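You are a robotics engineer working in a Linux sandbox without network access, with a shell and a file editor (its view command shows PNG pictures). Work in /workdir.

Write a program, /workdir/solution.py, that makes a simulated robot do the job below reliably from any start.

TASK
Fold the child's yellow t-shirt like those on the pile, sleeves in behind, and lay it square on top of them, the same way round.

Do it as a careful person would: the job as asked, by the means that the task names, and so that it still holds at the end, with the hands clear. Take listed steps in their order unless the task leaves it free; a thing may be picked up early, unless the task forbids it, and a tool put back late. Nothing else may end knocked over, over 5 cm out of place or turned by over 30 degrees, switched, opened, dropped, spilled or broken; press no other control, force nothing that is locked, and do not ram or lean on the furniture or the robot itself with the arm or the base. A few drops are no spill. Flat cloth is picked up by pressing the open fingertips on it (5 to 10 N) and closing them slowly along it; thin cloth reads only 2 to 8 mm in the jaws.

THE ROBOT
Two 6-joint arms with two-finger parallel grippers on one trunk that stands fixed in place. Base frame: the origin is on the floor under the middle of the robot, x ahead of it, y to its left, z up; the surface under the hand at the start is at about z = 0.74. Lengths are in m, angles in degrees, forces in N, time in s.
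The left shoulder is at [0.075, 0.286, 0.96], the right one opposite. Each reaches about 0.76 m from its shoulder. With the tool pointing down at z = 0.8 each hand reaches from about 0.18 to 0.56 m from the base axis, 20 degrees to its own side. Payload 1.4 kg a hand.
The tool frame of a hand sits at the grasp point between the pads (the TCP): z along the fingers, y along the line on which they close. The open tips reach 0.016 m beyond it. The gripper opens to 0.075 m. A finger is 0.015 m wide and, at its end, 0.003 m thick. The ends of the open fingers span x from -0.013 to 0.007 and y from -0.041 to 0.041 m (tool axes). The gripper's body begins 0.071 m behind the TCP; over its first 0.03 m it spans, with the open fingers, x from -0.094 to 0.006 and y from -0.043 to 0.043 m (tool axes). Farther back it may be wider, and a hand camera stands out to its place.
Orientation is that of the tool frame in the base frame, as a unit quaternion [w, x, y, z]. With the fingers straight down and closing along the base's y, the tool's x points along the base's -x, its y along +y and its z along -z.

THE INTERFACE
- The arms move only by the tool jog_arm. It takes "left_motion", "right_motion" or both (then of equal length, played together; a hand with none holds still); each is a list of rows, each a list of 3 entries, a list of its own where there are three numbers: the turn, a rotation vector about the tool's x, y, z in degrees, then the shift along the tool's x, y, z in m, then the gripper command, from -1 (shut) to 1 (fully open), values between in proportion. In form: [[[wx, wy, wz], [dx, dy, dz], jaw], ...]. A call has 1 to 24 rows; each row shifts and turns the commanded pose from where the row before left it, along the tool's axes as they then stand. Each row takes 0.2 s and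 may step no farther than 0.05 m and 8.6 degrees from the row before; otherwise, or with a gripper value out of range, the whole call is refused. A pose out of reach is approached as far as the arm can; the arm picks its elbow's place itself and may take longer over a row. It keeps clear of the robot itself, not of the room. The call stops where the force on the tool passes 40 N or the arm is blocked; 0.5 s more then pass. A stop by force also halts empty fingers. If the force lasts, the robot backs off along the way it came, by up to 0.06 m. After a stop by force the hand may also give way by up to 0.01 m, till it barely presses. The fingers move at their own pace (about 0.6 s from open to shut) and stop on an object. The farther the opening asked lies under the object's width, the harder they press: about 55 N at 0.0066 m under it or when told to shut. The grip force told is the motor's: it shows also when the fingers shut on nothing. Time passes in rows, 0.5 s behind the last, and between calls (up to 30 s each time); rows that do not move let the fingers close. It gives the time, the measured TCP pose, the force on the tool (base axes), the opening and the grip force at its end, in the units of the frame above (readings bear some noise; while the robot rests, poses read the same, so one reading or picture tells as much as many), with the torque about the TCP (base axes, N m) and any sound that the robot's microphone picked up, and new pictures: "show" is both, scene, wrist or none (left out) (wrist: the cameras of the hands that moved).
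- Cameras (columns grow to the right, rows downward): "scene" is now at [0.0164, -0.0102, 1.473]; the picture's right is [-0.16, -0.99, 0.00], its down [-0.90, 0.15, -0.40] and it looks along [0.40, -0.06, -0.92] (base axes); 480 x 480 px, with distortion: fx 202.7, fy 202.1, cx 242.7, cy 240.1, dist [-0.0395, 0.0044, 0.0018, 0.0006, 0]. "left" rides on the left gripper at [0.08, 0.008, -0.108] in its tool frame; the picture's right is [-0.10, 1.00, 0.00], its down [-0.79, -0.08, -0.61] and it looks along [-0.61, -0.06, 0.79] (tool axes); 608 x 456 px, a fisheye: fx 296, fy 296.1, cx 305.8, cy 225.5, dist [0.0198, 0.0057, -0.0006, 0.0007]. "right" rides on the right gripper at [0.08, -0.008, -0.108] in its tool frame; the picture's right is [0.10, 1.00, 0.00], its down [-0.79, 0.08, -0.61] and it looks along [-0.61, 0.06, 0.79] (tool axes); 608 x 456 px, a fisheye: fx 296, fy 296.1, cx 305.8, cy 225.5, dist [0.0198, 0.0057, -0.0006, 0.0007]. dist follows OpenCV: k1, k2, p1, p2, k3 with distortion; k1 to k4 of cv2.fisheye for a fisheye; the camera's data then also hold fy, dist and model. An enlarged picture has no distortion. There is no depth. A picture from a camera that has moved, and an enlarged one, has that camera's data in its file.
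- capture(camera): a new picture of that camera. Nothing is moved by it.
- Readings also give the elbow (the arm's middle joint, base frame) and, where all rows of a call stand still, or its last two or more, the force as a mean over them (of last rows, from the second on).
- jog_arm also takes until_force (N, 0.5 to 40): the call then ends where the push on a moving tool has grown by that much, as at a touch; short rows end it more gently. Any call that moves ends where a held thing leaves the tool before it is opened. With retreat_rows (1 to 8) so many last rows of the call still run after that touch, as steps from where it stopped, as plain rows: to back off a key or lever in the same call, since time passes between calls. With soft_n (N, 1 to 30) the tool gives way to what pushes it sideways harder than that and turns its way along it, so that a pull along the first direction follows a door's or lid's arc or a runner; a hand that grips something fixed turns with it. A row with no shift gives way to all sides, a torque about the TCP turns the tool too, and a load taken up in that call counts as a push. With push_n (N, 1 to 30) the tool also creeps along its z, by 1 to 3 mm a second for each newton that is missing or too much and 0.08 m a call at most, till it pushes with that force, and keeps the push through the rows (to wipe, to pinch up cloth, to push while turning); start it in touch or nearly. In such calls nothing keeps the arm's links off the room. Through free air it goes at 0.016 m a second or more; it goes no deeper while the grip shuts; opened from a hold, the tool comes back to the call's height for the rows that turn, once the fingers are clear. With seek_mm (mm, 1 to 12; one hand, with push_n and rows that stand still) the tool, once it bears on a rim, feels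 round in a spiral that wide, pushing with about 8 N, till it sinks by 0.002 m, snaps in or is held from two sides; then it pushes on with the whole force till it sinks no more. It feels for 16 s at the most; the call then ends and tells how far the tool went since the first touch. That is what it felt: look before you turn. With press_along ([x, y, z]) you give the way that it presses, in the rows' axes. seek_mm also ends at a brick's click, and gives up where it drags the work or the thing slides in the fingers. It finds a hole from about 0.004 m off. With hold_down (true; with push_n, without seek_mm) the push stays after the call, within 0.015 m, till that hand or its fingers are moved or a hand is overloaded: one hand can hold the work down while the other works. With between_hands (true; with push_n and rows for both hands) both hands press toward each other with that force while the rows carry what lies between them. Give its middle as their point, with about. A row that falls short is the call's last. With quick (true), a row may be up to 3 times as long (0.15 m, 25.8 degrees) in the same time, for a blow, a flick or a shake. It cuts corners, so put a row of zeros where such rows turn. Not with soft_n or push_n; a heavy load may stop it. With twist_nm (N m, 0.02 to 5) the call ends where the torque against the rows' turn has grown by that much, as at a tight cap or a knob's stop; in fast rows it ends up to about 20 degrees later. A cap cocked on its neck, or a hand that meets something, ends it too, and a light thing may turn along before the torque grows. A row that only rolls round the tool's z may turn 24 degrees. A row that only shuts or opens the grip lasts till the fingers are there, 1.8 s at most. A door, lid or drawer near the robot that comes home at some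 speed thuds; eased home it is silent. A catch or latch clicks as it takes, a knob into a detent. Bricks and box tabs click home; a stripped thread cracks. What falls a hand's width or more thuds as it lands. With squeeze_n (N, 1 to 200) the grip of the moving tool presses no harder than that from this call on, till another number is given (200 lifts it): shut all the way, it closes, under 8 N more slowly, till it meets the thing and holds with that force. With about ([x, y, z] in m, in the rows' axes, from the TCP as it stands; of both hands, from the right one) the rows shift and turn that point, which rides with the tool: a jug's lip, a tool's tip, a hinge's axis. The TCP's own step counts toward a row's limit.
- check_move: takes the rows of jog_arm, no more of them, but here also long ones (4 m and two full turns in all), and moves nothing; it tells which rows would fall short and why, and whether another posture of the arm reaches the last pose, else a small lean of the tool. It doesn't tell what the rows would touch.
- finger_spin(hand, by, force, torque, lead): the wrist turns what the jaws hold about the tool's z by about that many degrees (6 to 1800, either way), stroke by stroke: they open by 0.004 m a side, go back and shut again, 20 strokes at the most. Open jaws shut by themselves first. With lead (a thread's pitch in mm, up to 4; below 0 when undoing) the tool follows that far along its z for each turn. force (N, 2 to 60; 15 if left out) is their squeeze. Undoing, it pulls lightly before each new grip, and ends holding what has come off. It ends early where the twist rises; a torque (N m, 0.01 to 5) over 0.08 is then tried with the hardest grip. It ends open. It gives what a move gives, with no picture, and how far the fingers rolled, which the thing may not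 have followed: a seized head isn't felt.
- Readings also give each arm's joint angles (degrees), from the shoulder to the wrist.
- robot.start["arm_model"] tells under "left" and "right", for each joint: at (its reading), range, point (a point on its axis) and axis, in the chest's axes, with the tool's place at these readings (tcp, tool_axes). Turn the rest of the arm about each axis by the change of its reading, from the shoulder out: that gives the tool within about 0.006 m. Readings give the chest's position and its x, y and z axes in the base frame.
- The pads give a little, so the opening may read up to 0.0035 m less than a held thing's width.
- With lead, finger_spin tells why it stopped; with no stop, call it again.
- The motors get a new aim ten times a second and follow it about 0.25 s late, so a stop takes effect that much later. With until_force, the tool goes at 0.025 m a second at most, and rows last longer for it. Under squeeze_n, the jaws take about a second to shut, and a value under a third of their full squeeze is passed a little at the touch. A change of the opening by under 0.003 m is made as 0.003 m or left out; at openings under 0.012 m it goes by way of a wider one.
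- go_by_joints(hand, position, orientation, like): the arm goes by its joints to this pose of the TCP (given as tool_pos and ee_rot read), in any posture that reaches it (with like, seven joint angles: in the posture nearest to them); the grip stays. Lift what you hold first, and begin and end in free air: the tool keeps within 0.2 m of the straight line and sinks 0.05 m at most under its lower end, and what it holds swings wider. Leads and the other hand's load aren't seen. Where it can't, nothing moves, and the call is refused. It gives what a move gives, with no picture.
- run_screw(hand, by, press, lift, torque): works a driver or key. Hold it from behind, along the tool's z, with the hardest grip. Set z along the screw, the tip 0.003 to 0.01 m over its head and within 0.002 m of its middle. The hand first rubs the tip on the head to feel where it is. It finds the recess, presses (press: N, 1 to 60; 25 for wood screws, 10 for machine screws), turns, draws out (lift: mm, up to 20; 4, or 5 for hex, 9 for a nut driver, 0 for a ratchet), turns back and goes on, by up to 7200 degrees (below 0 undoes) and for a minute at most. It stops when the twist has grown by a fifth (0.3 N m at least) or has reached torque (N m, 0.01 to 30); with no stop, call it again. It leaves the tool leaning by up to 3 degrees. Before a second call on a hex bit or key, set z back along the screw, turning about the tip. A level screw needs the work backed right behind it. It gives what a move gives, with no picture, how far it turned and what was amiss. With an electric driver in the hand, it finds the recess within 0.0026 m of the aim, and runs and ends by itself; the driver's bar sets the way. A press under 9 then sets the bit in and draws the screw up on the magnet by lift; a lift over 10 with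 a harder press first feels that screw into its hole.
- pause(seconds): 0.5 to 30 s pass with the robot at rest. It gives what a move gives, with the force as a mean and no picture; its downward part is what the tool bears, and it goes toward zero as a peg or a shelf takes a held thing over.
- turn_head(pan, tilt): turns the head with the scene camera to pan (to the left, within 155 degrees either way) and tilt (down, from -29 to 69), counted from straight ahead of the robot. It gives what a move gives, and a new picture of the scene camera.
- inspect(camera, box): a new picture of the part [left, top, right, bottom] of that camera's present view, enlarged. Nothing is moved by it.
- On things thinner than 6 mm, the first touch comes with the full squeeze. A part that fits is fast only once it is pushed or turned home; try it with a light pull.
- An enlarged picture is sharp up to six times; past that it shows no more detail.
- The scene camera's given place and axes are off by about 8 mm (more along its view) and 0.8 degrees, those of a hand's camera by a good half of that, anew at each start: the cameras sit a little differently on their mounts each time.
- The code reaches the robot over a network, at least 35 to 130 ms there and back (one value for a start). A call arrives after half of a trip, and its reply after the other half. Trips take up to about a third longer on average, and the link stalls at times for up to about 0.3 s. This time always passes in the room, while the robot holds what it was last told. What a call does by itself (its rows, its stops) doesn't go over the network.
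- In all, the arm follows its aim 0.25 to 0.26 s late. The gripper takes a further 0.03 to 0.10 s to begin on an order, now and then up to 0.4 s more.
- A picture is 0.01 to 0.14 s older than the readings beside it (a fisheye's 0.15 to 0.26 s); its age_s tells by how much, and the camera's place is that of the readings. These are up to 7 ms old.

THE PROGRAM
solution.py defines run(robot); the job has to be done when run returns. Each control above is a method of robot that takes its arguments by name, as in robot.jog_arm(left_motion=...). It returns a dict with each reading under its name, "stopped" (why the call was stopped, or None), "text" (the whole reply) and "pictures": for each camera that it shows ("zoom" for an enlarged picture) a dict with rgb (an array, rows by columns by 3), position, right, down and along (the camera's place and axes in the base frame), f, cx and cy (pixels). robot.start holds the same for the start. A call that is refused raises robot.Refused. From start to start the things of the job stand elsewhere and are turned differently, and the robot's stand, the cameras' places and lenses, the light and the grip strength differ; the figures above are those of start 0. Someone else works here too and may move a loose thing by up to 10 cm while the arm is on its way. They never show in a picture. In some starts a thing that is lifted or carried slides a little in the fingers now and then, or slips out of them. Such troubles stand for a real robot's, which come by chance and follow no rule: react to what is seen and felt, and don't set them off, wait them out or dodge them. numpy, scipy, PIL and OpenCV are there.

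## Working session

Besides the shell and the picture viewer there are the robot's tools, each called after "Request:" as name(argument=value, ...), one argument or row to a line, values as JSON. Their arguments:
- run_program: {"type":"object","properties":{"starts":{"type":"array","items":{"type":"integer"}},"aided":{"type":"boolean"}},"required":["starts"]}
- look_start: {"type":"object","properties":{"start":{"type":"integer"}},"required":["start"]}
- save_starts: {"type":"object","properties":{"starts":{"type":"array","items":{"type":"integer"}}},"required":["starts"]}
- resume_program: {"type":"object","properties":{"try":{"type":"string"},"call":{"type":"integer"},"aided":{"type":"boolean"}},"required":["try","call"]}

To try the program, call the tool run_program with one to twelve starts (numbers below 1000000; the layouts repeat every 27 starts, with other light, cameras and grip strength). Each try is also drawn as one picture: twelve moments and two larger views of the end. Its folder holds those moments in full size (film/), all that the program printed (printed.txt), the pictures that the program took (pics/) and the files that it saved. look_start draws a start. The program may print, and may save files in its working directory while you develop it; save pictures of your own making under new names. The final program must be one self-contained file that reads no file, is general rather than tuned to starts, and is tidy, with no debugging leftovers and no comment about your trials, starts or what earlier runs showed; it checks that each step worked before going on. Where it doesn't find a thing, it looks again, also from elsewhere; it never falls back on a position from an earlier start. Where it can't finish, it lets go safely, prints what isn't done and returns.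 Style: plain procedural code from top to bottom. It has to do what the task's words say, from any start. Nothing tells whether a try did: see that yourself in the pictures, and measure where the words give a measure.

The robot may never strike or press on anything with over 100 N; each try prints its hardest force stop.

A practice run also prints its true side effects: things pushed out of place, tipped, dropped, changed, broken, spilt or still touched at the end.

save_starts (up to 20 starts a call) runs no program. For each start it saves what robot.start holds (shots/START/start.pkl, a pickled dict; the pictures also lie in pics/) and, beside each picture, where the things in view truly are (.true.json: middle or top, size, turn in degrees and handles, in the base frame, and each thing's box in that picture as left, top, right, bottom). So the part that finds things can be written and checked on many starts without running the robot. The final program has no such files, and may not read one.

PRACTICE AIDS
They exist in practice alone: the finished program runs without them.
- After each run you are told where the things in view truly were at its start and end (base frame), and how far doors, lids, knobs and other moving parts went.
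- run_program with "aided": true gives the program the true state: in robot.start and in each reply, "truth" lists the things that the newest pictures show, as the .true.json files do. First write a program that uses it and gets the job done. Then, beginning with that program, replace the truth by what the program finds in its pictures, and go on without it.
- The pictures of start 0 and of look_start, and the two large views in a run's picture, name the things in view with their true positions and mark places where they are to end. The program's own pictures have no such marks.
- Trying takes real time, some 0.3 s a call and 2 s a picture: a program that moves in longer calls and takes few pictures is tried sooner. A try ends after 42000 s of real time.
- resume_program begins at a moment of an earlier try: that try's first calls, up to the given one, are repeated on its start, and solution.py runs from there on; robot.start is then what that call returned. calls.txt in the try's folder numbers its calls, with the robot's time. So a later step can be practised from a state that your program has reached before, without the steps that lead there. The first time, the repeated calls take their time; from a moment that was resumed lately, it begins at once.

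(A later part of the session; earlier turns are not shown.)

View /tmp/a.png

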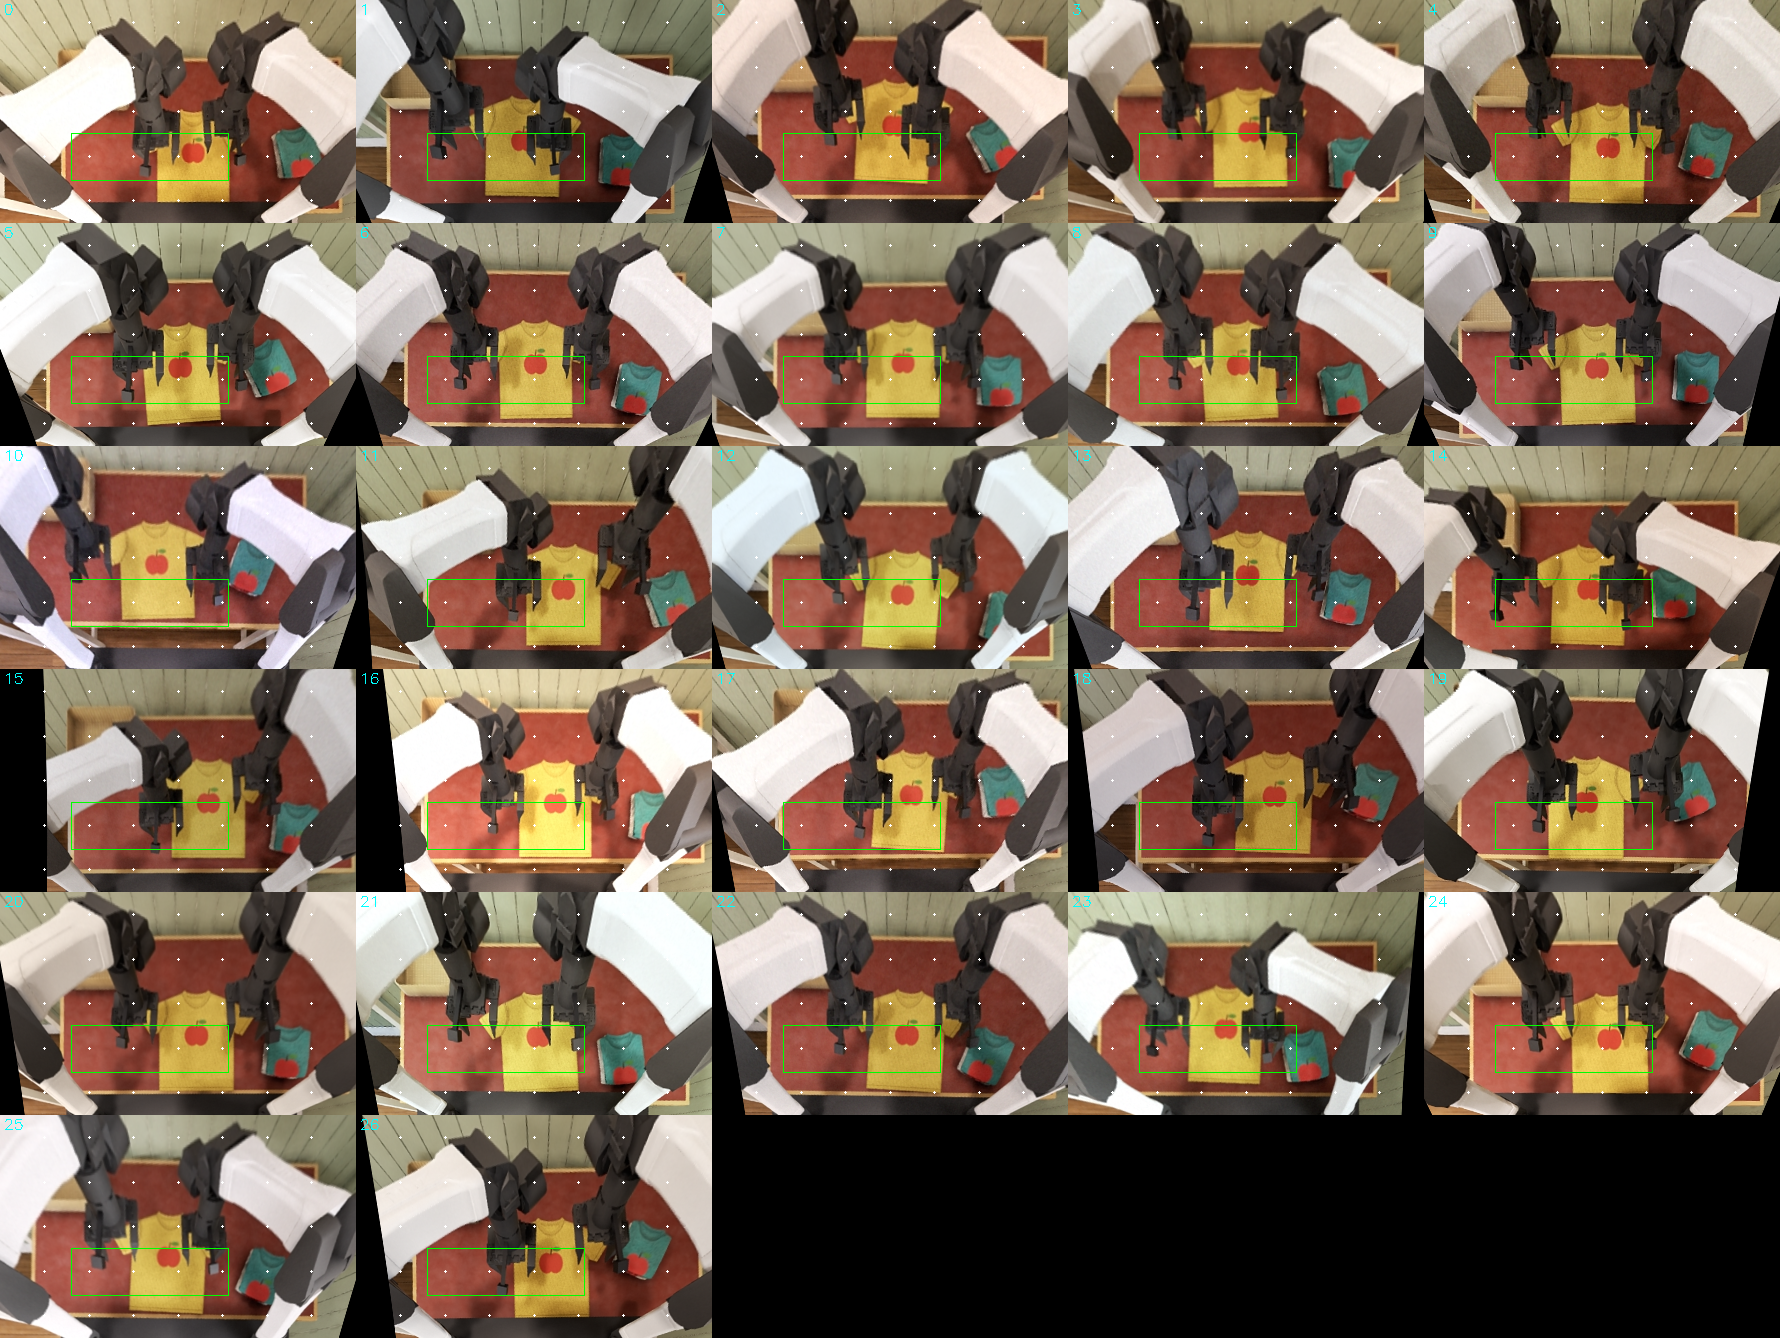

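```bash
cd /workdir; ls; ls dev; cat dev/lib0.py
```

```text
dev
pics
runs
shots
solution.py
start0
tools_list.py
an3.py
dry.py
e1.py
e10.py
e2.py
e3.py
e4.py
e5.py
e6.py
e7.py
e8.py
e9.py
geo.py
ik.py
lib0.py
mk.py
mont.py
p1.py
rest.py
strip.py
tilt.py
tv.py
import numpy as np, cv2, time
from scipy.spatial.transform import Rotation as Rot, Slerp
np.set_printoptions(precision=4,suppress=True,linewidth=160)
DOWN=np.diag([-1.,1,-1])
HANDS=('left','right')
S={}
def ori(yaw=0,tilt=0,heading=None):
    """tool turned by yaw about the vertical, then fingers leaned by tilt toward heading"""
    if heading is None: heading=yaw
    h=np.radians(heading)
    return (Rot.from_rotvec(np.radians(tilt)*np.array([np.sin(h),-np.cos(h),0]))*Rot.from_euler('z',yaw,degrees=True)).as_matrix()@DOWN
def pose(r,h):
    q=r[h+'_ee_rot']; return np.array(r[h+'_tool_pos']),Rot.from_quat([q[1],q[2],q[3],q[0]]).as_matrix()
def init(robot):
    S['r']=robot.start; S['t0']=time.time()
    for h in HANDS:
        S[h]=pose(robot.start,h); S[h+'j']=1.0 if robot.start[h+'_grip_width']>0.07 else (-1.0 if robot.start[h+'_gripper_force']>5 else robot.start[h+'_grip_width']/0.0375-1)
def note(*a):
    with open('log.txt','a') as f: print(*a,file=f)
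def log(tag,r=None):
    r=r or S['r']
    s=f"[{tag}] t={r['time_s']:.1f} real={time.time()-S['t0']:.0f} stop={r['stopped']}"
    for h in HANDS:
        p,R=pose(r,h)
        e=Rot.from_matrix(R@S[h][1].T).as_rotvec(degrees=True)
        s+=f"\n   {h[0]} p={p} err_mm={np.round((p-S[h][0])*1000,1)} rot={np.round(e,1)} F={r[h+'_force']} w={r[h+'_grip_width']} g={r[h+'_gripper_force']}"
    note(s)
def play(robot,tracks,**kw):
    """tracks: hand -> list of (p,R,jaw), one per row"""
    n=len(next(iter(tracks.values())))
    for i in range(0,n,24):
        a={}
        for h,tr in tracks.items():
            rows=[]
            for p,R,j in tr[i:i+24]:
                p0,R0=S[h]
                rows.append([Rot.from_matrix(R0.T@R).as_rotvec(degrees=True).tolist(),(R0.T@(p-p0)).tolist(),float(j)])
                S[h]=(np.array(p),R); S[h+'j']=j
            a[h+'_motion']=rows
        k=dict(kw)
        if i+24<n: k.pop('show',None)
        r=robot.jog_arm(**a,**k); S['r']=r
        if r['stopped']: break
    return r
def line(a,b,n,j):
    sl=Slerp([0,1],Rot.from_matrix([a[1],b[1]]))
    return [(a[0]+(b[0]-a[0])*t,sl(t).as_matrix(),j) for t in np.arange(1,n+1)/n]
def goto(robot,step=0.04,turn=7.5,hold=0,**kw):
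    goals={h:kw.pop(h) for h in HANDS if h in kw}
    n=1; G={}
    for h,g in goals.items():
        p=np.array(g[0],float) if g[0] is not None else S[h][0]
        R=g[1] if len(g)>1 and g[1] is not None else S[h][1]
        j=g[2] if len(g)>2 else S[h+'j']
        G[h]=(p,R,j)
        n=max(n,int(np.ceil(np.linalg.norm(p-S[h][0])/step)),int(np.ceil(np.degrees(Rot.from_matrix(S[h][1].T@R).magnitude())/turn)))
    return play(robot,{h:line(S[h],g,n,g[2])+[g]*hold for h,g in G.items()},**kw)
def jaw(w): return w/0.0375-1
def sync():
    for h in HANDS: S[h]=pose(S['r'],h)
def curve(keys,step=0.025,turn=7.5):
    """keys: list of dicts hand->(p,R,jaw) ; straight pieces"""
    cur={h:(S[h][0],S[h][1],S[h+'j']) for h in keys[0]}; tr={h:[] for h in cur}
    for k in keys:
        n=1; G={}
        for h in cur:
            g=k.get(h,(None,))
            G[h]=(np.array(g[0],float) if g[0] is not None else cur[h][0], g[1] if len(g)>1 and g[1] is not None else cur[h][1], g[2] if len(g)>2 else cur[h][2])
            n=max(n,int(np.ceil(np.linalg.norm(G[h][0]-cur[h][0])/k.get('step',step)-1e-6)),int(np.ceil(np.degrees(Rot.from_matrix(cur[h][1].T@G[h][1]).magnitude())/turn)))
        for h in cur: tr[h]+=line(cur[h],G[h],n,G[h][2])
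        cur=G
    return tr
def move(robot,*keys,step=0.04,**kw):
    sync(); return play(robot,curve(keys,step),**kw)
def tipz(R,w):
    return max((R@np.array([x,y,0.016]))[2]*-1 for x in (-0.013,0.007) for y in (-w/2-0.003,w/2+0.003))
def pinch(robot,w=0.04,z=0.743,push=7,nclose=5,show=None,**g):
    """g: hand=(xy,R): xy is where the fingertips meet"""
    def at(h,dz):
        xy,R=g[h]; t=R@np.array([-0.003,0,0.016])
        return ([xy[0]-t[0],xy[1]-t[1],z+tipz(R,w)+dz],R,jaw(w))
    move(robot,{h:at(h,0.04) for h in g})
    move(robot,{h:at(h,0.004) for h in g}); log('above')
    sync()
    js=[jaw(w)]*4+list(np.linspace(jaw(w),-1,nclose+1)[1:])
    kw={'show':show} if show else {}
    r=play(robot,{h:[(*S[h],j) for j in js] for h in g},push_n=push,**kw); log('pinched')
    for h in g: S[h+'j']=-1
def aside(robot,look=True):
    move(robot,dict(left=([0.25,0.50,0.98],ori(30)),right=([0.22,-0.52,0.98],ori(-40))),step=0.048)
    if look: robot.inspect(camera='scene',box=[120,120,360,360])
def truth(r=None):
    for t in (r or S['r']).get('truth',{}).get('things',[]) if isinstance((r or S['r']).get('truth'),dict) else (r or S['r']).get('truth',[]):
        if t['name']=='yellow t-shirt': note('   TRUTH',{k:v for k,v in t.items() if k not in('name','box','corners')})

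def things(r):
    t=r.get('truth',[]); t=t.get('things',[]) if isinstance(t,dict) else t
    return {a['name']:a for a in t}
def trueframe(t):
    o=np.array(t['own_corners'])[:,:2]; c=(o[0]+o[1])/2; v=o[0]-o[1]+o[3]-o[2]; v/=np.linalg.norm(v)
    return c,np.array([v[1],-v[0]]),v
def check(robot,*keys):
    sync(); a={}
    for h in keys[0]:
        p0,R0=S[h]; rows=[]
        for k in keys:
            p,R=np.array(k[h][0],float),k[h][1]
            rows.append([Rot.from_matrix(R0.T@R).as_rotvec(degrees=True).tolist(),(R0.T@(p-p0)).tolist(),1.0]); p0,R0=p,R
        a[h+'_motion']=rows
    return robot.check_move(**a)
def ik(h,p,R):
    s=1 if h=='left' else -1
    W=np.asarray(p)+R@np.array([-0.044,0,-0.1663])-np.array([0.06,0.3*s,0.96])
    hd=np.arctan2(W[1],W[0]); er=np.array([np.cos(hd),np.sin(hd),0]); et=np.array([-er[1],er[0],0])
    z=R[:,2]; side=np.arcsin(np.clip(z@et,-1,1)); t=np.arctan2(z@er,-z[2])
    r=W@er-0.02-0.074*np.sin(t); zz=W[2]+0.074*np.cos(t)
    d=np.hypot(r,zz); a,b=0.264,0.25224
    c=np.clip((a*a+d*d-b*b)/(2*a*d),-1,1); e=np.clip((a*a+b*b-d*d)/(2*a*b),-1,1)
    q2=np.arctan2(r,zz)-np.arccos(c)
    q4=np.pi-np.arccos(e)+np.arctan2(0.06,0.245)
    q5=np.pi-t-q2-q4
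    x0=-(np.cos(t)*er+np.sin(t)*np.array([0,0,1])); y0=np.cross(z,x0)
    roll=np.arctan2(R[:,0]@y0,R[:,0]@x0)
    return np.degrees([-s*hd,q2,q4,q5,np.pi/2+s*side,-s*roll]),d
def project(cam, P):
    P=np.asarray(P,float); d=P-np.asarray(cam['position'])
    x,y,z=d@np.asarray(cam['right']),d@np.asarray(cam['down']),d@np.asarray(cam['along'])
    k=cam.get('dist'); fy=cam.get('fy',cam['f'])
    if cam.get('model')=='fisheye':
        r=np.hypot(x,y)+1e-12; t=np.arctan2(r,z)
        s=t*(1+k[0]*t**2+k[1]*t**4+k[2]*t**6+k[3]*t**8)/r
        a,b=x*s,y*s
    else:
        z=np.maximum(z,1e-6); a,b=x/z,y/z
        if k is not None:
            r2=a*a+b*b; g=1+k[0]*r2+k[1]*r2**2+k[4]*r2**3
            a,b=a*g+2*k[2]*a*b+k[3]*(r2+2*a*a), b*g+k[2]*(r2+2*b*b)+2*k[3]*a*b
    return np.stack([cam['cx']+cam['f']*a,cam['cy']+fy*b],-1)
def topview(cam,z=0.742,x0=0.05,x1=1.05,y0=-0.85,y1=0.85,res=0.002):
    xs=np.arange(x1,x0,-res); ys=np.arange(y1,y0,-res)
    X,Y=np.meshgrid(xs,ys,indexing='ij')
    uv=project(cam,np.stack([X,Y,np.full_like(X,z)],-1)).astype(np.float32)
    return cv2.remap(cam['rgb'],uv[...,0],uv[...,1],cv2.INTER_LINEAR)
def ok(h,p,R):
    q,d=ik(h,p,R)
    return d<0.508 and -85<q[3]<84 and q[2]<171 and 6<q[4]<174 and abs(q[5])<114 and q[1]<112
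def heading(h,p): return np.degrees(np.arctan2(p[1]-(0.3 if h=='left' else -0.3),p[0]-0.06))
def lean(h,p,R0,hd=None,t0=0):
    a=np.radians(heading(h,p) if hd is None else hd); ax=np.array([np.sin(a),-np.cos(a),0])
    for t in range(t0,95):
        R=Rot.from_rotvec(np.radians(t)*ax).as_matrix()@R0
        if ok(h,p,R): return R
    note('NO LEAN',h,p); return Rot.from_rotvec(np.radians(60)*ax).as_matrix()@R0
def checked(robot,*keys,**kw):
    ks=[{h:(k[h][0],k[h][1]) for h in HANDS if h in k} for k in keys]
    t=check(robot,*ks)['text']
    if 'short' in t: note('CHECK',t[:400])
    return move(robot,*keys,**kw)
def look(robot):
    return robot.inspect(camera='scene',box=[140,130,380,370])['pictures']['zoom']
def still(hs,n=1): return [{h:(None,) for h in hs}]*n
def pinch(robot,w=0.05,z=0.743,push=8,nclose=3,show=None,hover=0.04,**g):
    def at(h,dz):
        xy,R=g[h]; t=R@np.array([-0.003,0,0.016])
        return ([xy[0]-t[0],xy[1]-t[1],z+tipz(R,w)+dz],R,jaw(w))
    checked(robot,{h:at(h,hover) for h in g},step=0.048)
    move(robot,{h:at(h,0.006) for h in g}); log('above')
    sync()
    js=[jaw(w)]*4+list(np.linspace(jaw(w),-1,nclose+1)[1:])
    kw={'show':show} if show else {}
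    r=play(robot,{h:[(*S[h],j) for j in js] for h in g},push_n=push,**kw); log('pinched')
    for h in g: S[h+'j']=-1
```

```bash
cd /workdir; cat dev/strip.py dev/rest.py dev/e10.py dev/mk.py
```

```text
def strip(robot,s,un=0.035,uf=0.39,hrev=0.19,yend=0.06,extra=0.02,back=0.205,ratio=1.15,rot=0,more=0.017):
    c,u,v=trueframe(things(robot.start)['yellow t-shirt'])
    F,N=('left','right') if s>0 else ('right','left')
    pn=c+un*u+s*0.095*v; pf=c+uf*u+s*0.095*v
    RN=lean(N,[*pn,0.76],ori(0),0); RF=lean(F,[*pf,0.76],ori(0),0,33)
    move(robot,{F:([0.5,s*0.25,0.9],RF),N:([0.27,-s*0.12,0.88],ori(0))},step=0.048)
    pinch(robot,**{N:(pn,RN),F:(pf,RF)})
    a=np.array(S['r'][N+'_tool_pos']); b=np.array(S['r'][F+'_tool_pos'])
    L=uf-un+0.004; xn=max(a[0],0.25); y0=a[1]
    def k(y,h,x=xn,ang=rot,m=0):
        d=np.array([np.cos(np.radians(ang)),s*np.sin(np.radians(ang)),0]); n=np.array([-d[1],d[0],0])
        p=np.array([x,s*yend,0.742+h])+n*s*y; q=p+d*L+m*(np.array([0,0,1])-s*n)
        return {N:(p,lean(N,p,ori(s*ang))),F:(q,lean(F,q,ori(s*ang),None,33))}
    yy=s*y0-yend
    hs=np.linspace(hrev,0.035,4)[1:]
    checked(robot,k(yy*0.8-0.05,0.09,a[0],0),k(yy*0.4-0.08,0.19),k(-0.04,0.28),k(-back+ratio*(0.37-hrev),0.37,m=more*0.5),*[k(-back+ratio*(h-hrev),h,m=more) for h in np.linspace(0.37,hrev,4)[1:]],step=0.033); log('reverse')
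    checked(robot,*[k(-back+(back-extra)*(hrev-h)/(hrev-0.035),h,m=more*(h-0.035)/(hrev-0.035)) for h in hs],k(0,0.028),step=0.03); log('laid')
    move(robot,{h:(None,None,jaw(0.03)) for h in HANDS},*still(HANDS,1),k(0.03,0.04),k(0.05,0.10)); log('released')
    move(robot,{F:([0.45,s*0.35,0.95],ori(0,20)),N:([0.27,-s*0.1,0.93],ori(0))},step=0.048)
    aside(robot,False)
def yellow_pts(pic,z=0.748):
    res=0.002; x1,y1=0.95,0.5
    f=cv2.GaussianBlur(topview(pic,z,0.1,x1,-0.75,y1,res),(0,0),0.8).astype(float)+3; R,G,B=f[...,0],f[...,1],f[...,2]
    m=((G>0.64*R)&(B<0.56*G)&(G>30)&(G<1.6*R)).astype(np.uint8)
    m=cv2.morphologyEx(m,cv2.MORPH_OPEN,np.ones((3,3)))
    cs,_=cv2.findContours(m,cv2.RETR_EXTERNAL,cv2.CHAIN_APPROX_NONE); k=max(cs,key=cv2.contourArea)
    m=np.zeros_like(m); cv2.drawContours(m,[k],0,1,-1); ij=np.argwhere(m)
    return np.c_[x1-ij[:,0]*res,y1-ij[:,1]*res]
def rect(P):
    (cx,cy),(a,b),t=cv2.minAreaRect((P*1000).astype(np.float32)); t=(t+45)%90-45
    u=np.array([np.cos(np.radians(t)),np.sin(np.radians(t))]); v=np.array([-u[1],u[0]])
    U,V=P@u,P@v; u0,u1=np.percentile(U,[0.3,99.7]); v0,v1=np.percentile(V,[2,98]); 
    return u*(u0+u1)/2+v*(v0+v1)/2,t,u,v,u1-u0,(v1-v0)/0.96
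def opened(robot,hs,w=0.035): return [{h:(None,None,jaw(w)) for h in hs}]+still(hs,1)
def half(robot,off,mode='V',vv=0.068,w=0.05,xf=0.30,yc=-0.06,ang=0):
    c,t,u,v,L,W=rect(yellow_pts(look(robot))); c=c+off; note('strip',c,t,L,W)
    m=c+u*(L/2-0.236)
    def O(a): return (ori(a-90,30),ori(a+90,30)) if mode=='V' else (ori(a),ori(a))
    RL,RR=O(t)
    if mode!='V':
        RL=lean('left',[*(m+vv*v),0.76],RL,t); RR=lean('right',[*(m-vv*v),0.76],RR,t)
    move(robot,dict(left=([*(m+0.16*v),0.87],RL),right=([*(m-0.16*v),0.87],RR)),step=0.048)
    pinch(robot,w=w,z=0.748,left=(m+vv*v,RL),right=(m-vv*v,RR),show='wrist')
    g=np.linalg.norm(np.subtract(S['r']['left_tool_pos'],S['r']['right_tool_pos']))/2+0.002
    def k(p,h,a):
        n=np.array([-np.sin(np.radians(a)),np.cos(np.radians(a))]); A,B=[*(p+g*n),0.742+h],[*(p-g*n),0.742+h]
        return dict(left=(A,lean('left',A,O(a)[0],a)),right=(B,lean('right',B,O(a)[1],a)))
    d=np.array([np.cos(np.radians(ang)),np.sin(np.radians(ang))]); e=np.array([xf,yc])
    checked(robot,k(m,0.10,t),k(m+0.02*u,0.2,t),k(e+0.25*d,0.26,ang),step=0.035,show='both'); log('up'); truth()
    checked(robot,*[k(e+d*x,h,ang) for x,h in [(0.22,0.22),(0.15,0.155),(0.08,0.09),(0.02,0.04),(0,0.033)]],step=0.03,show='both'); log('laid')
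    move(robot,*opened(robot,HANDS),k(e-0.025*d,0.045,ang),k(e-0.03*d,0.11,ang))
    aside(robot,False)
def pile_true(robot):
    t=things(look_r(robot))['folded teal t-shirt']; return np.array(t['centre'][:2]),t['yaw']+90
def look_r(robot): return robot.inspect(camera='scene',box=[170,110,430,370])
OBS=([0.33,0.16,0.9],ori(-80,30))
def hang_lay(robot,p,R0,yaw0,pc,psi,hang=0.235,fold=0.0):
    d=np.array([np.cos(np.radians(psi)),np.sin(np.radians(psi))]); R1=Rot.from_euler('z',psi-yaw0,degrees=True).as_matrix()@R0
    def k(xy,z,R): P=[*xy,z]; return dict(right=(P,lean('right',P,R)))
    checked(robot,k(p,0.85,R0),k(p+[0.03,-0.03],0.95,R0),k(p+[0.05,-0.08],0.79+hang+0.02,R0),step=0.035); 
    robot.capture(camera='left'); look_r(robot)
    e=pc-d*0.108
    checked(robot,k(e+d*0.25,0.79+hang+0.02,R1),k(e+d*0.235,0.782+hang-0.01,R1),k(e+d*0.15,0.782+0.15,R1),step=0.03); robot.capture(camera='left')
    checked(robot,k(e+d*0.08,0.782+0.09,R1),k(e+d*0.02,0.782+0.04,R1),k(e,0.782+0.03,R1),step=0.03,show='wrist'); robot.capture(camera='left'); log('laid')
    move(robot,*opened(robot,['right'],0.04),k(e-0.03*d,0.83,R1),k(e-0.03*d,0.9,R1))
def t1(robot,off,w=0.075):
    pc,psi=pile_true(robot)
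    c,t,u,v,L,W=rect(yellow_pts(look(robot))); c=c+off; m=c+u*(L/2-0.236); R=ori(t-78)
    move(robot,dict(left=OBS,right=([*m,0.87],R)),step=0.048)
    pinch(robot,w=w,z=0.748,push=10,right=(m,R),show='wrist')
    hang_lay(robot,m,R,t+12,pc,psi)
def t2(robot,off,w=0.06,inside=0.015,tilt=0):
    pc,psi=pile_true(robot)
    c,t,u,v,L,W=rect(yellow_pts(look(robot),0.755)); c=c+off; note('packet',c,t,L,W); m=c-u*(L/2-inside); R=ori(t-90,tilt,t)
    move(robot,dict(left=OBS,right=([*m,0.87],R)),step=0.048)
    pinch(robot,w=w,z=0.745,push=10,right=(m,R),show='wrist')
    hang_lay(robot,m,R,t,pc,psi)
def t3(robot,off,w=0.06,inside=0.015,lift=0.10,over=0.05,du=0.0):
    pc,psi=pile_true(robot)
    c,t,u,v,L,W=rect(yellow_pts(look(robot),0.755)); c=c+off; note('packet',c,t,L,W); m=c-v*(W/2-inside)+u*du; R=ori(t,10)
    move(robot,dict(left=OBS,right=([*m,0.87],R)),step=0.048)
    pinch(robot,w=w,z=0.745,push=10,right=(m,R),show='wrist')
    d=np.array([np.cos(np.radians(psi)),np.sin(np.radians(psi))]); n=np.array([-d[1],d[0]]); R1=ori(psi,10); pc=pc+d*du
    def k(xy,z,R): P=[*xy,z]; return dict(right=(P,lean('right',P,R)))
    checked(robot,k(m-0.02*v,0.742+lift*0.6,R),k(pc+n*0.13,0.742+lift,R1),step=0.025); robot.capture(camera='left'); look_r(robot)
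    checked(robot,k(pc+n*0.04,0.742+lift,R1),k(pc-n*0.02,0.782+over,R1),step=0.025); robot.capture(camera='left')
    checked(robot,k(pc-n*0.06,0.782+over*0.8,R1),k(pc-n*0.085,0.782+0.03,R1),step=0.025,show='wrist'); robot.capture(camera='left'); log('laid')
    move(robot,*opened(robot,['right'],0.045),k(pc-n*0.11,0.83,R1),k(pc-n*0.11,0.9,R1))
def scene_off(robot):
    aside(robot,False); P=yellow_pts(look(robot),0.743); c,u,v=trueframe(things(robot.start)['yellow t-shirt'])
    off=c+0.2259*u-P.mean(0); note('off',off); return off
def uv(a): a=np.radians(a); return np.array([np.cos(a),np.sin(a)]),np.array([-np.sin(a),np.cos(a)])
def edges(P,m,u,v,half=0.012):
    Q=P[np.abs((P-m)@u)<half]; V=(Q-m)@v; return np.percentile(V,[99,1])
def ptrue(robot):
    if type(robot).__name__=='Fake' and 'end' in S: return S['end']
    T=things(look_r(robot)); t=T['folded teal t-shirt']; note('PILE',t['centre'],t['yaw']+90,T['folded white t-shirt']['centre'],T['folded white t-shirt']['yaw']+90)
    return np.array(t['centre'][:2]),t['yaw']+90
def route(c,psi,goal,pg,slip=12,R=0.2):
    path=[(c,psi)]
    while len(path)<90:
        e=goal-c; phi=np.degrees(np.arctan2(-e[0],e[1]))
        if e@uv(psi)[1]<0.005: break
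        if np.linalg.norm(e)<0.04: phi=psi
        psi=psi+np.clip(np.clip(pg,phi-slip,phi+slip)-psi,-0.573/R,0.573/R)
        c=c+0.01*uv(np.clip(phi,psi-slip,psi+slip))[1]; path.append((c,psi))
    return path
def shove(robot,path,side):
    """side=+1: push to the left"""
    def k(c,psi,back,z):
        p=c-side*uv(psi)[1]*(0.0945+0.012+back); P=[*p,z]
        return dict(right=(P,lean('right',P,ori(psi-90*side,-12)),1))
    c,psi=path[0]
    move(robot,dict(right=([0.35,-0.3,0.95],ori(-30*side,10))),step=0.048)
    checked(robot,k(c,psi,0.035,0.85),k(c,psi,0.035,0.768),step=0.045)
    checked(robot,*[k(c,psi,0,0.765) for c,psi in path[::2]+path[-1:]],step=0.025); log('pushed'); note('planned',path[-1])
    c,psi=S['end']=path[-1]
    move(robot,k(c,psi,0.025,0.77),k(c,psi,0.03,0.88))
def grab(robot,off,inside,w,du=0.05):
    P=yellow_pts(look(robot))+off; c,t,u,v,L,W=rect(P); m=c+u*(L/2-du); a,b=edges(P,m-0.015*u,u,v); note('strip',c,t,L,W,a,b)
    A,B=m+(a-inside)*v,m+(b+inside)*v
    RL=lean('left',[*A,0.76],ori(t),t,15); RR=lean('right',[*B,0.76],ori(t),t,15)
    move(robot,dict(left=([*(A+0.05*v-0.05*u),0.87],RL),right=([*(B-0.05*v-0.05*u),0.87],RR)),step=0.048)
    pinch(robot,w=w,z=0.745,left=(A,RL),right=(B,RR),show='wrist')
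    return (A+B)/2,t,np.linalg.norm(np.subtract(S['r']['left_tool_pos'],S['r']['right_tool_pos']))/2+0.004
def two(p,z,an,g,t0=20,toe=22,hd=None):
    n=uv(an)[1]; A,B=[*(p+g*n),z],[*(p-g*n),z]; hd=an if hd is None else hd
    return dict(left=(A,lean('left',A,ori(hd-toe),hd-toe,t0)),right=(B,lean('right',B,ori(hd+toe),hd+toe,t0)))
def zlay(robot,e,an,z0,g,H,hrev=0.195,du=0.05,speed=0.03):
    u=uv(an)[0]
    def k(x,h,t0=20,toe=22,gg=0): return two(e+x*u,z0+h,an,g+gg,t0,toe)
    xi=H-hrev+0.0
    checked(robot,k(xi+0.07,H-0.01,55),k(xi,H,55),step=0.03,show='both'); log('up'); truth()
    checked(robot,*[k(-0.04+1.15*(h-hrev),h,int(40+15*(h-hrev)/(H-hrev))) for h in np.linspace(H,hrev,4)[1:]],step=speed,show='both'); log('reverse'); truth()
    xe=0.229-du-0.01
    checked(robot,*[k(-0.04+(xe+0.03)*s,hrev+(0.05-hrev)*s,int(40-20*s),22-20*s) for s in (0.33,0.67,1)],k(xe,0.036,toe=0),step=speed); log('laid'); truth()
    move(robot,*opened(robot,HANDS,0.03),k(xe,0.04,toe=0,gg=0.025),k(xe,0.12,toe=0,gg=0.04)); aside(robot,False)
def alpha(robot,off,inside=0.016,w=0.06,H=0.325,mode='side',steer=0,fast=0.03):
    c,psi=ptrue(robot); path=route(c,psi,np.array([0.475,-0.165]),0); shove(robot,path,1); aside(robot,False)
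    c,psi=ptrue(robot); u,v=uv(psi); e=c-0.1145*u
    m,t,g=grab(robot,off,inside,w); z=0.742; us=uv(t)[0]; hem=m-0.40*us
    if mode=='side':
        checked(robot,two(m-0.03*us,z+0.12,t,g,35,10),two(hem+0.24*us,z+0.25,t,g,45),two(hem+0.12*us,z+H,t,g,55),step=0.035); log('lifted'); truth()
        q=e-0.03*u; mid=(q+hem+0.12*us)/2
        checked(robot,two(mid,z+H,steer,g,55,hd=steer*0.5),two(q-0.02*v,z+H,psi+steer*0.5,g,55,hd=psi+steer*0.25),step=fast,show='both'); log('across'); truth()
        checked(robot,two(e+0.05*u,z+H+0.02,psi,g,55),two(e+0.12*u,z+H+0.035,psi,g,55),step=0.03)
    else:
        checked(robot,two(m-0.03*us,z+0.12,t,g,35,10),two(hem+0.24*us,z+0.25,t,g,45),two(hem+0.14*us,z+H,t,g,55),step=0.035); log('lifted'); truth()
        q=e+0.12*u-0.01*v; s0=hem+0.14*us
        checked(robot,two(s0+(q-s0)*0.35,z+H+0.01,steer,g,55,hd=steer*0.5),two(s0+(q-s0)*0.7,z+H+0.035,steer,g,55,hd=steer*0.5),two(q,z+H+0.04,psi+steer*0.3,g,55),step=fast,show='both'); log('across'); truth()
    zlay(robot,e,psi,0.784,g,H)
    return path
def beta(robot,off,inside=0.016,w=0.06,H=0.325,lift=0.075,pin=0.008,pw=0.05,vv=0.07):
    c,psi=ptrue(robot); path=route(c,psi,np.array([0.35,-0.03]),0); cg,pg=path[-1]
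    m,t,g=grab(robot,off,inside,w); z=0.742; u,v=uv(pg); e=cg+0.135*u
    checked(robot,two(m-0.02*u,z+0.10,t,g,35,10),two(e+0.16*u,z+0.22,pg,g,45),step=0.035)
    zlay(robot,e,pg,z,g,H); look(robot)
    shove(robot,path,1); aside(robot,False); c,psi=ptrue(robot)
    P=yellow_pts(look(robot),0.755)+off; cc,t,u,v,L,W=rect(P); note('packet',cc,t,L,W)
    U=((P-cc)@u)[np.abs((P-cc)@v)<0.06].min(); m=cc+u*(U+pin)
    def O(a): return (ori(a-90,25),ori(a+90,25))
    RL,RR=O(t)
    RL=lean('left',[*(m+vv*v),0.76],RL,t-90); RR=lean('right',[*(m-vv*v),0.76],RR,t+90)
    move(robot,dict(left=([*(m+0.16*v),0.87],RL),right=([*(m-0.16*v),0.87],RR)),step=0.048)
    pinch(robot,w=pw,z=0.744,hover=0.06,left=(m+vv*v,RL),right=(m-vv*v,RR),show='wrist')
    g=np.linalg.norm(np.subtract(S['r']['left_tool_pos'],S['r']['right_tool_pos']))/2+0.002
    def k(p,h,a):
        n=uv(a)[1]; A,B=[*(p+g*n),0.742+h],[*(p-g*n),0.742+h]
        return dict(left=(A,lean('left',A,O(a)[0],a)),right=(B,lean('right',B,O(a)[1],a)))
    d=uv(psi)[0]; e=c-0.105*d
    checked(robot,k(m,lift*0.8,t),k(e+0.2*d,lift+0.01,psi),k(e+0.1*d,lift+0.01,psi),step=0.022,show='both'); log('half')
    checked(robot,k(e+0.04*d,(lift+0.07)/2+0.005,psi),k(e,0.07,psi),step=0.022,show='both'); log('laid')
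    move(robot,*opened(robot,HANDS),k(e-0.015*d,0.085,psi),k(e-0.015*d,0.15,psi)); aside(robot,False)
    return path
def run(robot):
    init(robot); n=which(robot)
    robot.turn_head(pan=0,tilt=60); off=scene_off(robot)
    A={0:{},4:dict(steer=-40),9:dict(H=0.355,fast=0.045),24:dict(mode='diag'),5:dict(mode='diag',steer=-45),14:dict(mode='diag',steer=-25,H=0.35)}
    B={1:{},8:dict(inside=0.022,w=0.07),21:dict(lift=0.10),6:dict(H=0.345,pin=0.015,pw=0.06),3:dict(inside=0.012,w=0.05,pin=0.0),12:dict(lift=0.13,inside=0.02)}
    strip(robot,s=1,rot=5,yend=0.14 if n in A else 0.07)
    path=alpha(robot,off,**A[n]) if n in A else beta(robot,off,**B[n])
    r=look(robot); truth(r); c,psi=ptrue(robot)
    dc,dp=c-path[-1][0],psi-path[-1][1]; N=len(path)
    back=[(p+dc*(1-i/N),a+dp*(1-i/N)) for i,(p,a) in enumerate(path[::-1])]
    shove(robot,back,-1); move(robot,dict(right=([0.3,-0.25,1.0],ori(20,20))),step=0.048); aside(robot,False); ptrue(robot)
    note('real',time.time()-S['t0'],S['r']['time_s'])
import sys,pickle,glob
sig={}
for f in glob.glob('shots/*/start.pkl'):
    d=pickle.load(open(f,'rb')); sig[tuple(d['left_tool_pos'][:2]+d['right_tool_pos'][:2])]=int(f.split('/')[1])
src=''.join(open(f).read() for f in sys.argv[1:])
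src+=f"\nSIG={sig}\ndef which(robot):\n    d=robot.start; k=np.array(d['left_tool_pos'][:2]+d['right_tool_pos'][:2])\n    return min((np.abs(np.array(a)-k).sum(),b) for a,b in SIG.items())[1]\n"
open('solution.py','w').write(src)
```

View /workdir/start0/pics/000_scene.png

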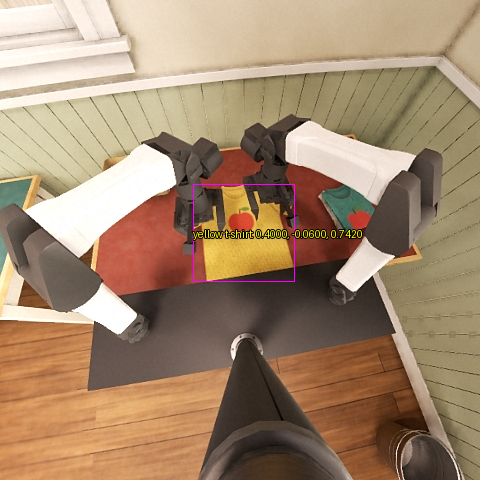

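```bash
cd /workdir; ls runs | tail -40; cat dev/tv.py dev/mont.py dev/dry.py dev/tilt.py; cat start0/pics/000_scene.true.json 2>/dev/null | head -50; ls shots/0 shots/0/pics
```

```text
011_start6
011_start9
012_start0
012_start1
012_start12
012_start14
012_start21
012_start24
012_start26
012_start3
012_start4
012_start6
012_start8
012_start9
013_start1
014_start1
015_start0
015_start1
015_start12
015_start14
015_start21
015_start24
015_start3
015_start4
015_start5
015_start6
015_start8
015_start9
016_start0
016_start1
016_start12
016_start14
016_start21
016_start24
016_start3
016_start4
016_start5
016_start6
016_start8
016_start9
import sys,glob; sys.path.insert(0,'/workdir/dev')
from geo import *
def tvs(files,cols=5,x0=0.1,x1=0.8,y0=-0.35,y1=0.35,res=0.002,z=0.748,out='/tmp/a.png'):
    ims=[]
    for f in files:
        im=topview(loadpic(f),z,x0,x1,y0,y1,res)
        for x in np.arange(0,1,0.1):
            for y in np.arange(-0.8,0.8,0.1): cv2.circle(im,(int(round((y1-y)/res)),int(round((x1-x)/res))),1,(255,255,255),-1)
        cv2.putText(im,f.split('/')[-3][4:]+' '+f.split('/')[-1][:3],(3,14),0,0.5,(0,255,255),1); ims.append(im)
    rows=[np.hstack(ims[i:i+cols]) for i in range(0,len(ims),cols)]; W=rows[0].shape[1]
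    save(out,np.vstack([np.pad(r,((0,0),(0,W-r.shape[1]),(0,0))) for r in rows]))
def runs(n): return sorted(glob.glob(f'/workdir/runs/{n:03d}_*'),key=lambda d:int(d.split('start')[1].split('_')[0]))
def last(n,kind='zoom',i=-1): return [sorted(glob.glob(f'{d}/pics/*{kind}.png'))[i] for d in runs(n) if glob.glob(f'{d}/pics/*{kind}.png')]
import sys,cv2,numpy as np
def mont(files,out,cols=3,h=380):
    ims=[]
    for f in files:
        im=cv2.imread(f); im=cv2.resize(im,(int(im.shape[1]*h/im.shape[0]),h),interpolation=cv2.INTER_AREA)
        cv2.putText(im,f.split('/')[-1],(3,14),0,0.5,(255,255,0),1); ims.append(im)
    rows=[np.hstack(ims[i:i+cols]) for i in range(0,len(ims),cols)]
    W=max(r.shape[1] for r in rows)
    cv2.imwrite(out,np.vstack([np.pad(r,((0,0),(0,W-r.shape[1]),(0,0))) for r in rows]))
if __name__=='__main__':
    mont(sys.argv[3:],'/tmp/a.png',int(sys.argv[1]),int(sys.argv[2]))
import sys,pickle,json,runpy,os,numpy as np
sys.path.insert(0,'/workdir/dev')
from scipy.spatial.transform import Rotation as Rot
from geo import truthof
from ik import ik
class Fake:
    class Refused(Exception): pass
    def __init__(s,n):
        s.start=pickle.load(open(f'/workdir/shots/{n}/start.pkl','rb')); s.start['truth']=list(truthof(n).values()); s.r=dict(s.start); s.n=0; s.num=n
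    def jog_arm(s,**k):
        r=dict(s.r); s.n+=1
        for h in ['left','right']:
            if h+'_motion' not in k: continue
            q=r[h+'_ee_rot']; R=Rot.from_quat([q[1],q[2],q[3],q[0]]); p=np.array(r[h+'_tool_pos'])
            assert 1<=len(k[h+'_motion'])<=24
            for w,d,j in k[h+'_motion']:
                assert np.linalg.norm(w)<8.6 and np.linalg.norm(d)<0.05 and -1<=j<=1,(w,d,j)
                p=p+R.apply(d); R=R*Rot.from_rotvec(w,degrees=True)
                a,dd=ik(h,p,R.as_matrix())
                if dd>0.5155 or abs(a[3])>88 or abs(a[5])>118 or a[2]>175 or not 2<a[4]<178: print('  call',s.n,h,'bad',p.round(3),a.round(0),round(dd,3))
            q=R.as_quat(); r[h+'_ee_rot']=[q[3],*q[:3]]; r[h+'_tool_pos']=p.tolist(); r[h+'_grip_width']=max(0.003,(j+1)*0.0375); n=len(k[h+'_motion'])
        r['time_s']+=n*0.2+0.6; s.r=r; return r
    def check_move(s,**k): return {'text':'every row is in reach'}
    def turn_head(s,**k): return s.r
    def pause(s,**k): return s.r
    def capture(s,**k): return s.r
    def inspect(s,**k):
        from geo import loadpic
        return dict(s.r,truth=list(truthof(s.num if 'folded teal t-shirt' in truthof(s.num) else s.num+27).values()),pictures={'zoom':loadpic('/workdir/runs/009_start4/pics/018_zoom.png')})
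for n in map(int,sys.argv[1:]):
    os.chdir('/tmp'); 
    if os.path.exists('log.txt'): os.remove('log.txt')
    f=Fake(n); runpy.run_path('/workdir/solution.py')['run'](f); print(n,'time',round(f.r['time_s'],1),[l.strip() for l in open('log.txt') if 'NO' in l] if os.path.exists('log.txt') else '')
import sys; sys.path.insert(0,'dev')
from geo import *
from scipy.optimize import least_squares
from scipy.spatial.transform import Rotation as Rot
np.set_printoptions(precision=1,suppress=True)
def edgepts(rgb):
    f=cv2.GaussianBlur(rgb,(0,0),1.0).astype(float); R,G,B=f[...,0],f[...,1],f[...,2]; s=R+G+B+1
    yel=((G-B)/s>0.16)&(G>0.62*R); red=(G<0.62*R)&(R>35)
    n,l,st,_=cv2.connectedComponentsWithStats(yel.astype(np.uint8)); yel=np.isin(l,[i for i in range(1,n) if st[i,4]>400])
    e=yel&~cv2.erode(yel.astype(np.uint8),np.ones((3,3))).astype(bool)&cv2.dilate(red.astype(np.uint8),np.ones((5,5))).astype(bool)
    return np.argwhere(e)[:,::-1]
def fit(cam,t,tcp):
    c,u,v=trueframe(t); D=rays(cam,edgepts(cam['rgb'])[::3]); C=np.array(cam['position'])
    def res(x,D):
        r=Rot.from_rotvec(np.radians(x[:3])); d=r.apply(D); o=tcp+r.apply(C-tcp)+x[3:]/1000
        P=(o+d*((0.743-o[2])/np.minimum(d[:,2],-1e-3))[:,None])[:,:2]-c
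        return polydist(np.c_[P@u,P@v],OUT)*1000
    D=D[np.abs(res(np.zeros(6),D))<45]
    x=least_squares(lambda x:np.r_[res(x,D),x[3:]/8],np.zeros(6),loss='soft_l1',f_scale=2).x
    x=least_squares(lambda x:np.r_[res(x,D),x[3:]/8],x,loss='cauchy',f_scale=1.5).x
    return x,np.median(np.abs(res(x,D)))
if __name__=='__main__':
  for s in [0,1,2,3,4,5,6,7,8,9,10,11,28,55,82,109]:
    d=pickle.load(open(f'shots/{s}/start.pkl','rb')); t=truthof(s)['yellow t-shirt']
    print(s,*[f"{h} {x} {e:.1f} |" for h in ['left','right'] for x,e in [fit(d['pictures'][h],t,np.array(d[h+'_tool_pos']))]])
  t=truthof(1)['yellow t-shirt']
  for f,p in [('004_start1/pics/006_left.png',[0.2489,0.1688,0.8015]),('004_start1/pics/006_right.png',[0.244,-0.0897,0.8038])]:
    print(f,fit(loadpic('runs/'+f),t,np.array(p)))
shots/0:
pics
start.pkl

shots/0/pics:
000_left.json
000_left.png
000_left.true.json
000_right.json
000_right.png
000_right.true.json
000_scene.json
000_scene.png
000_scene.true.json
```

```bash
cd /workdir; ls runs/016_start4 runs/016_start4/film runs/016_start4/pics; python3 dev/mont.py 3 420 runs/016_start4/film/*0[3-8]*.png
```

```text
runs/016_start4:
calls.txt
film
film.png
log.txt
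pics
printed.txt
solution.py

runs/016_start4/film:
00_0s.png
01_8s.png
02_16s.png
03_28s.png
04_33s.png
05_44s.png
06_53s.png
07_64s.png
08_67s.png
09_78s.png
10_85s.png
11_91s.png

runs/016_start4/pics:
000_left.json
000_left.png
000_right.json
000_right.png
000_scene.json
000_scene.png
001_scene.json
001_scene.png
003_zoom.json
003_zoom.png
020_zoom.json
020_zoom.png
030_zoom.json
030_zoom.png
036_left.json
036_left.png
036_right.json
036_right.png
041_left.json
041_left.png
041_right.json
041_right.png
041_scene.json
041_scene.png
045_left.json
045_left.png
045_right.json
045_right.png
045_scene.json
045_scene.png
047_left.json
047_left.png
047_right.json
047_right.png
047_scene.json
047_scene.png
053_zoom.json
053_zoom.png
```

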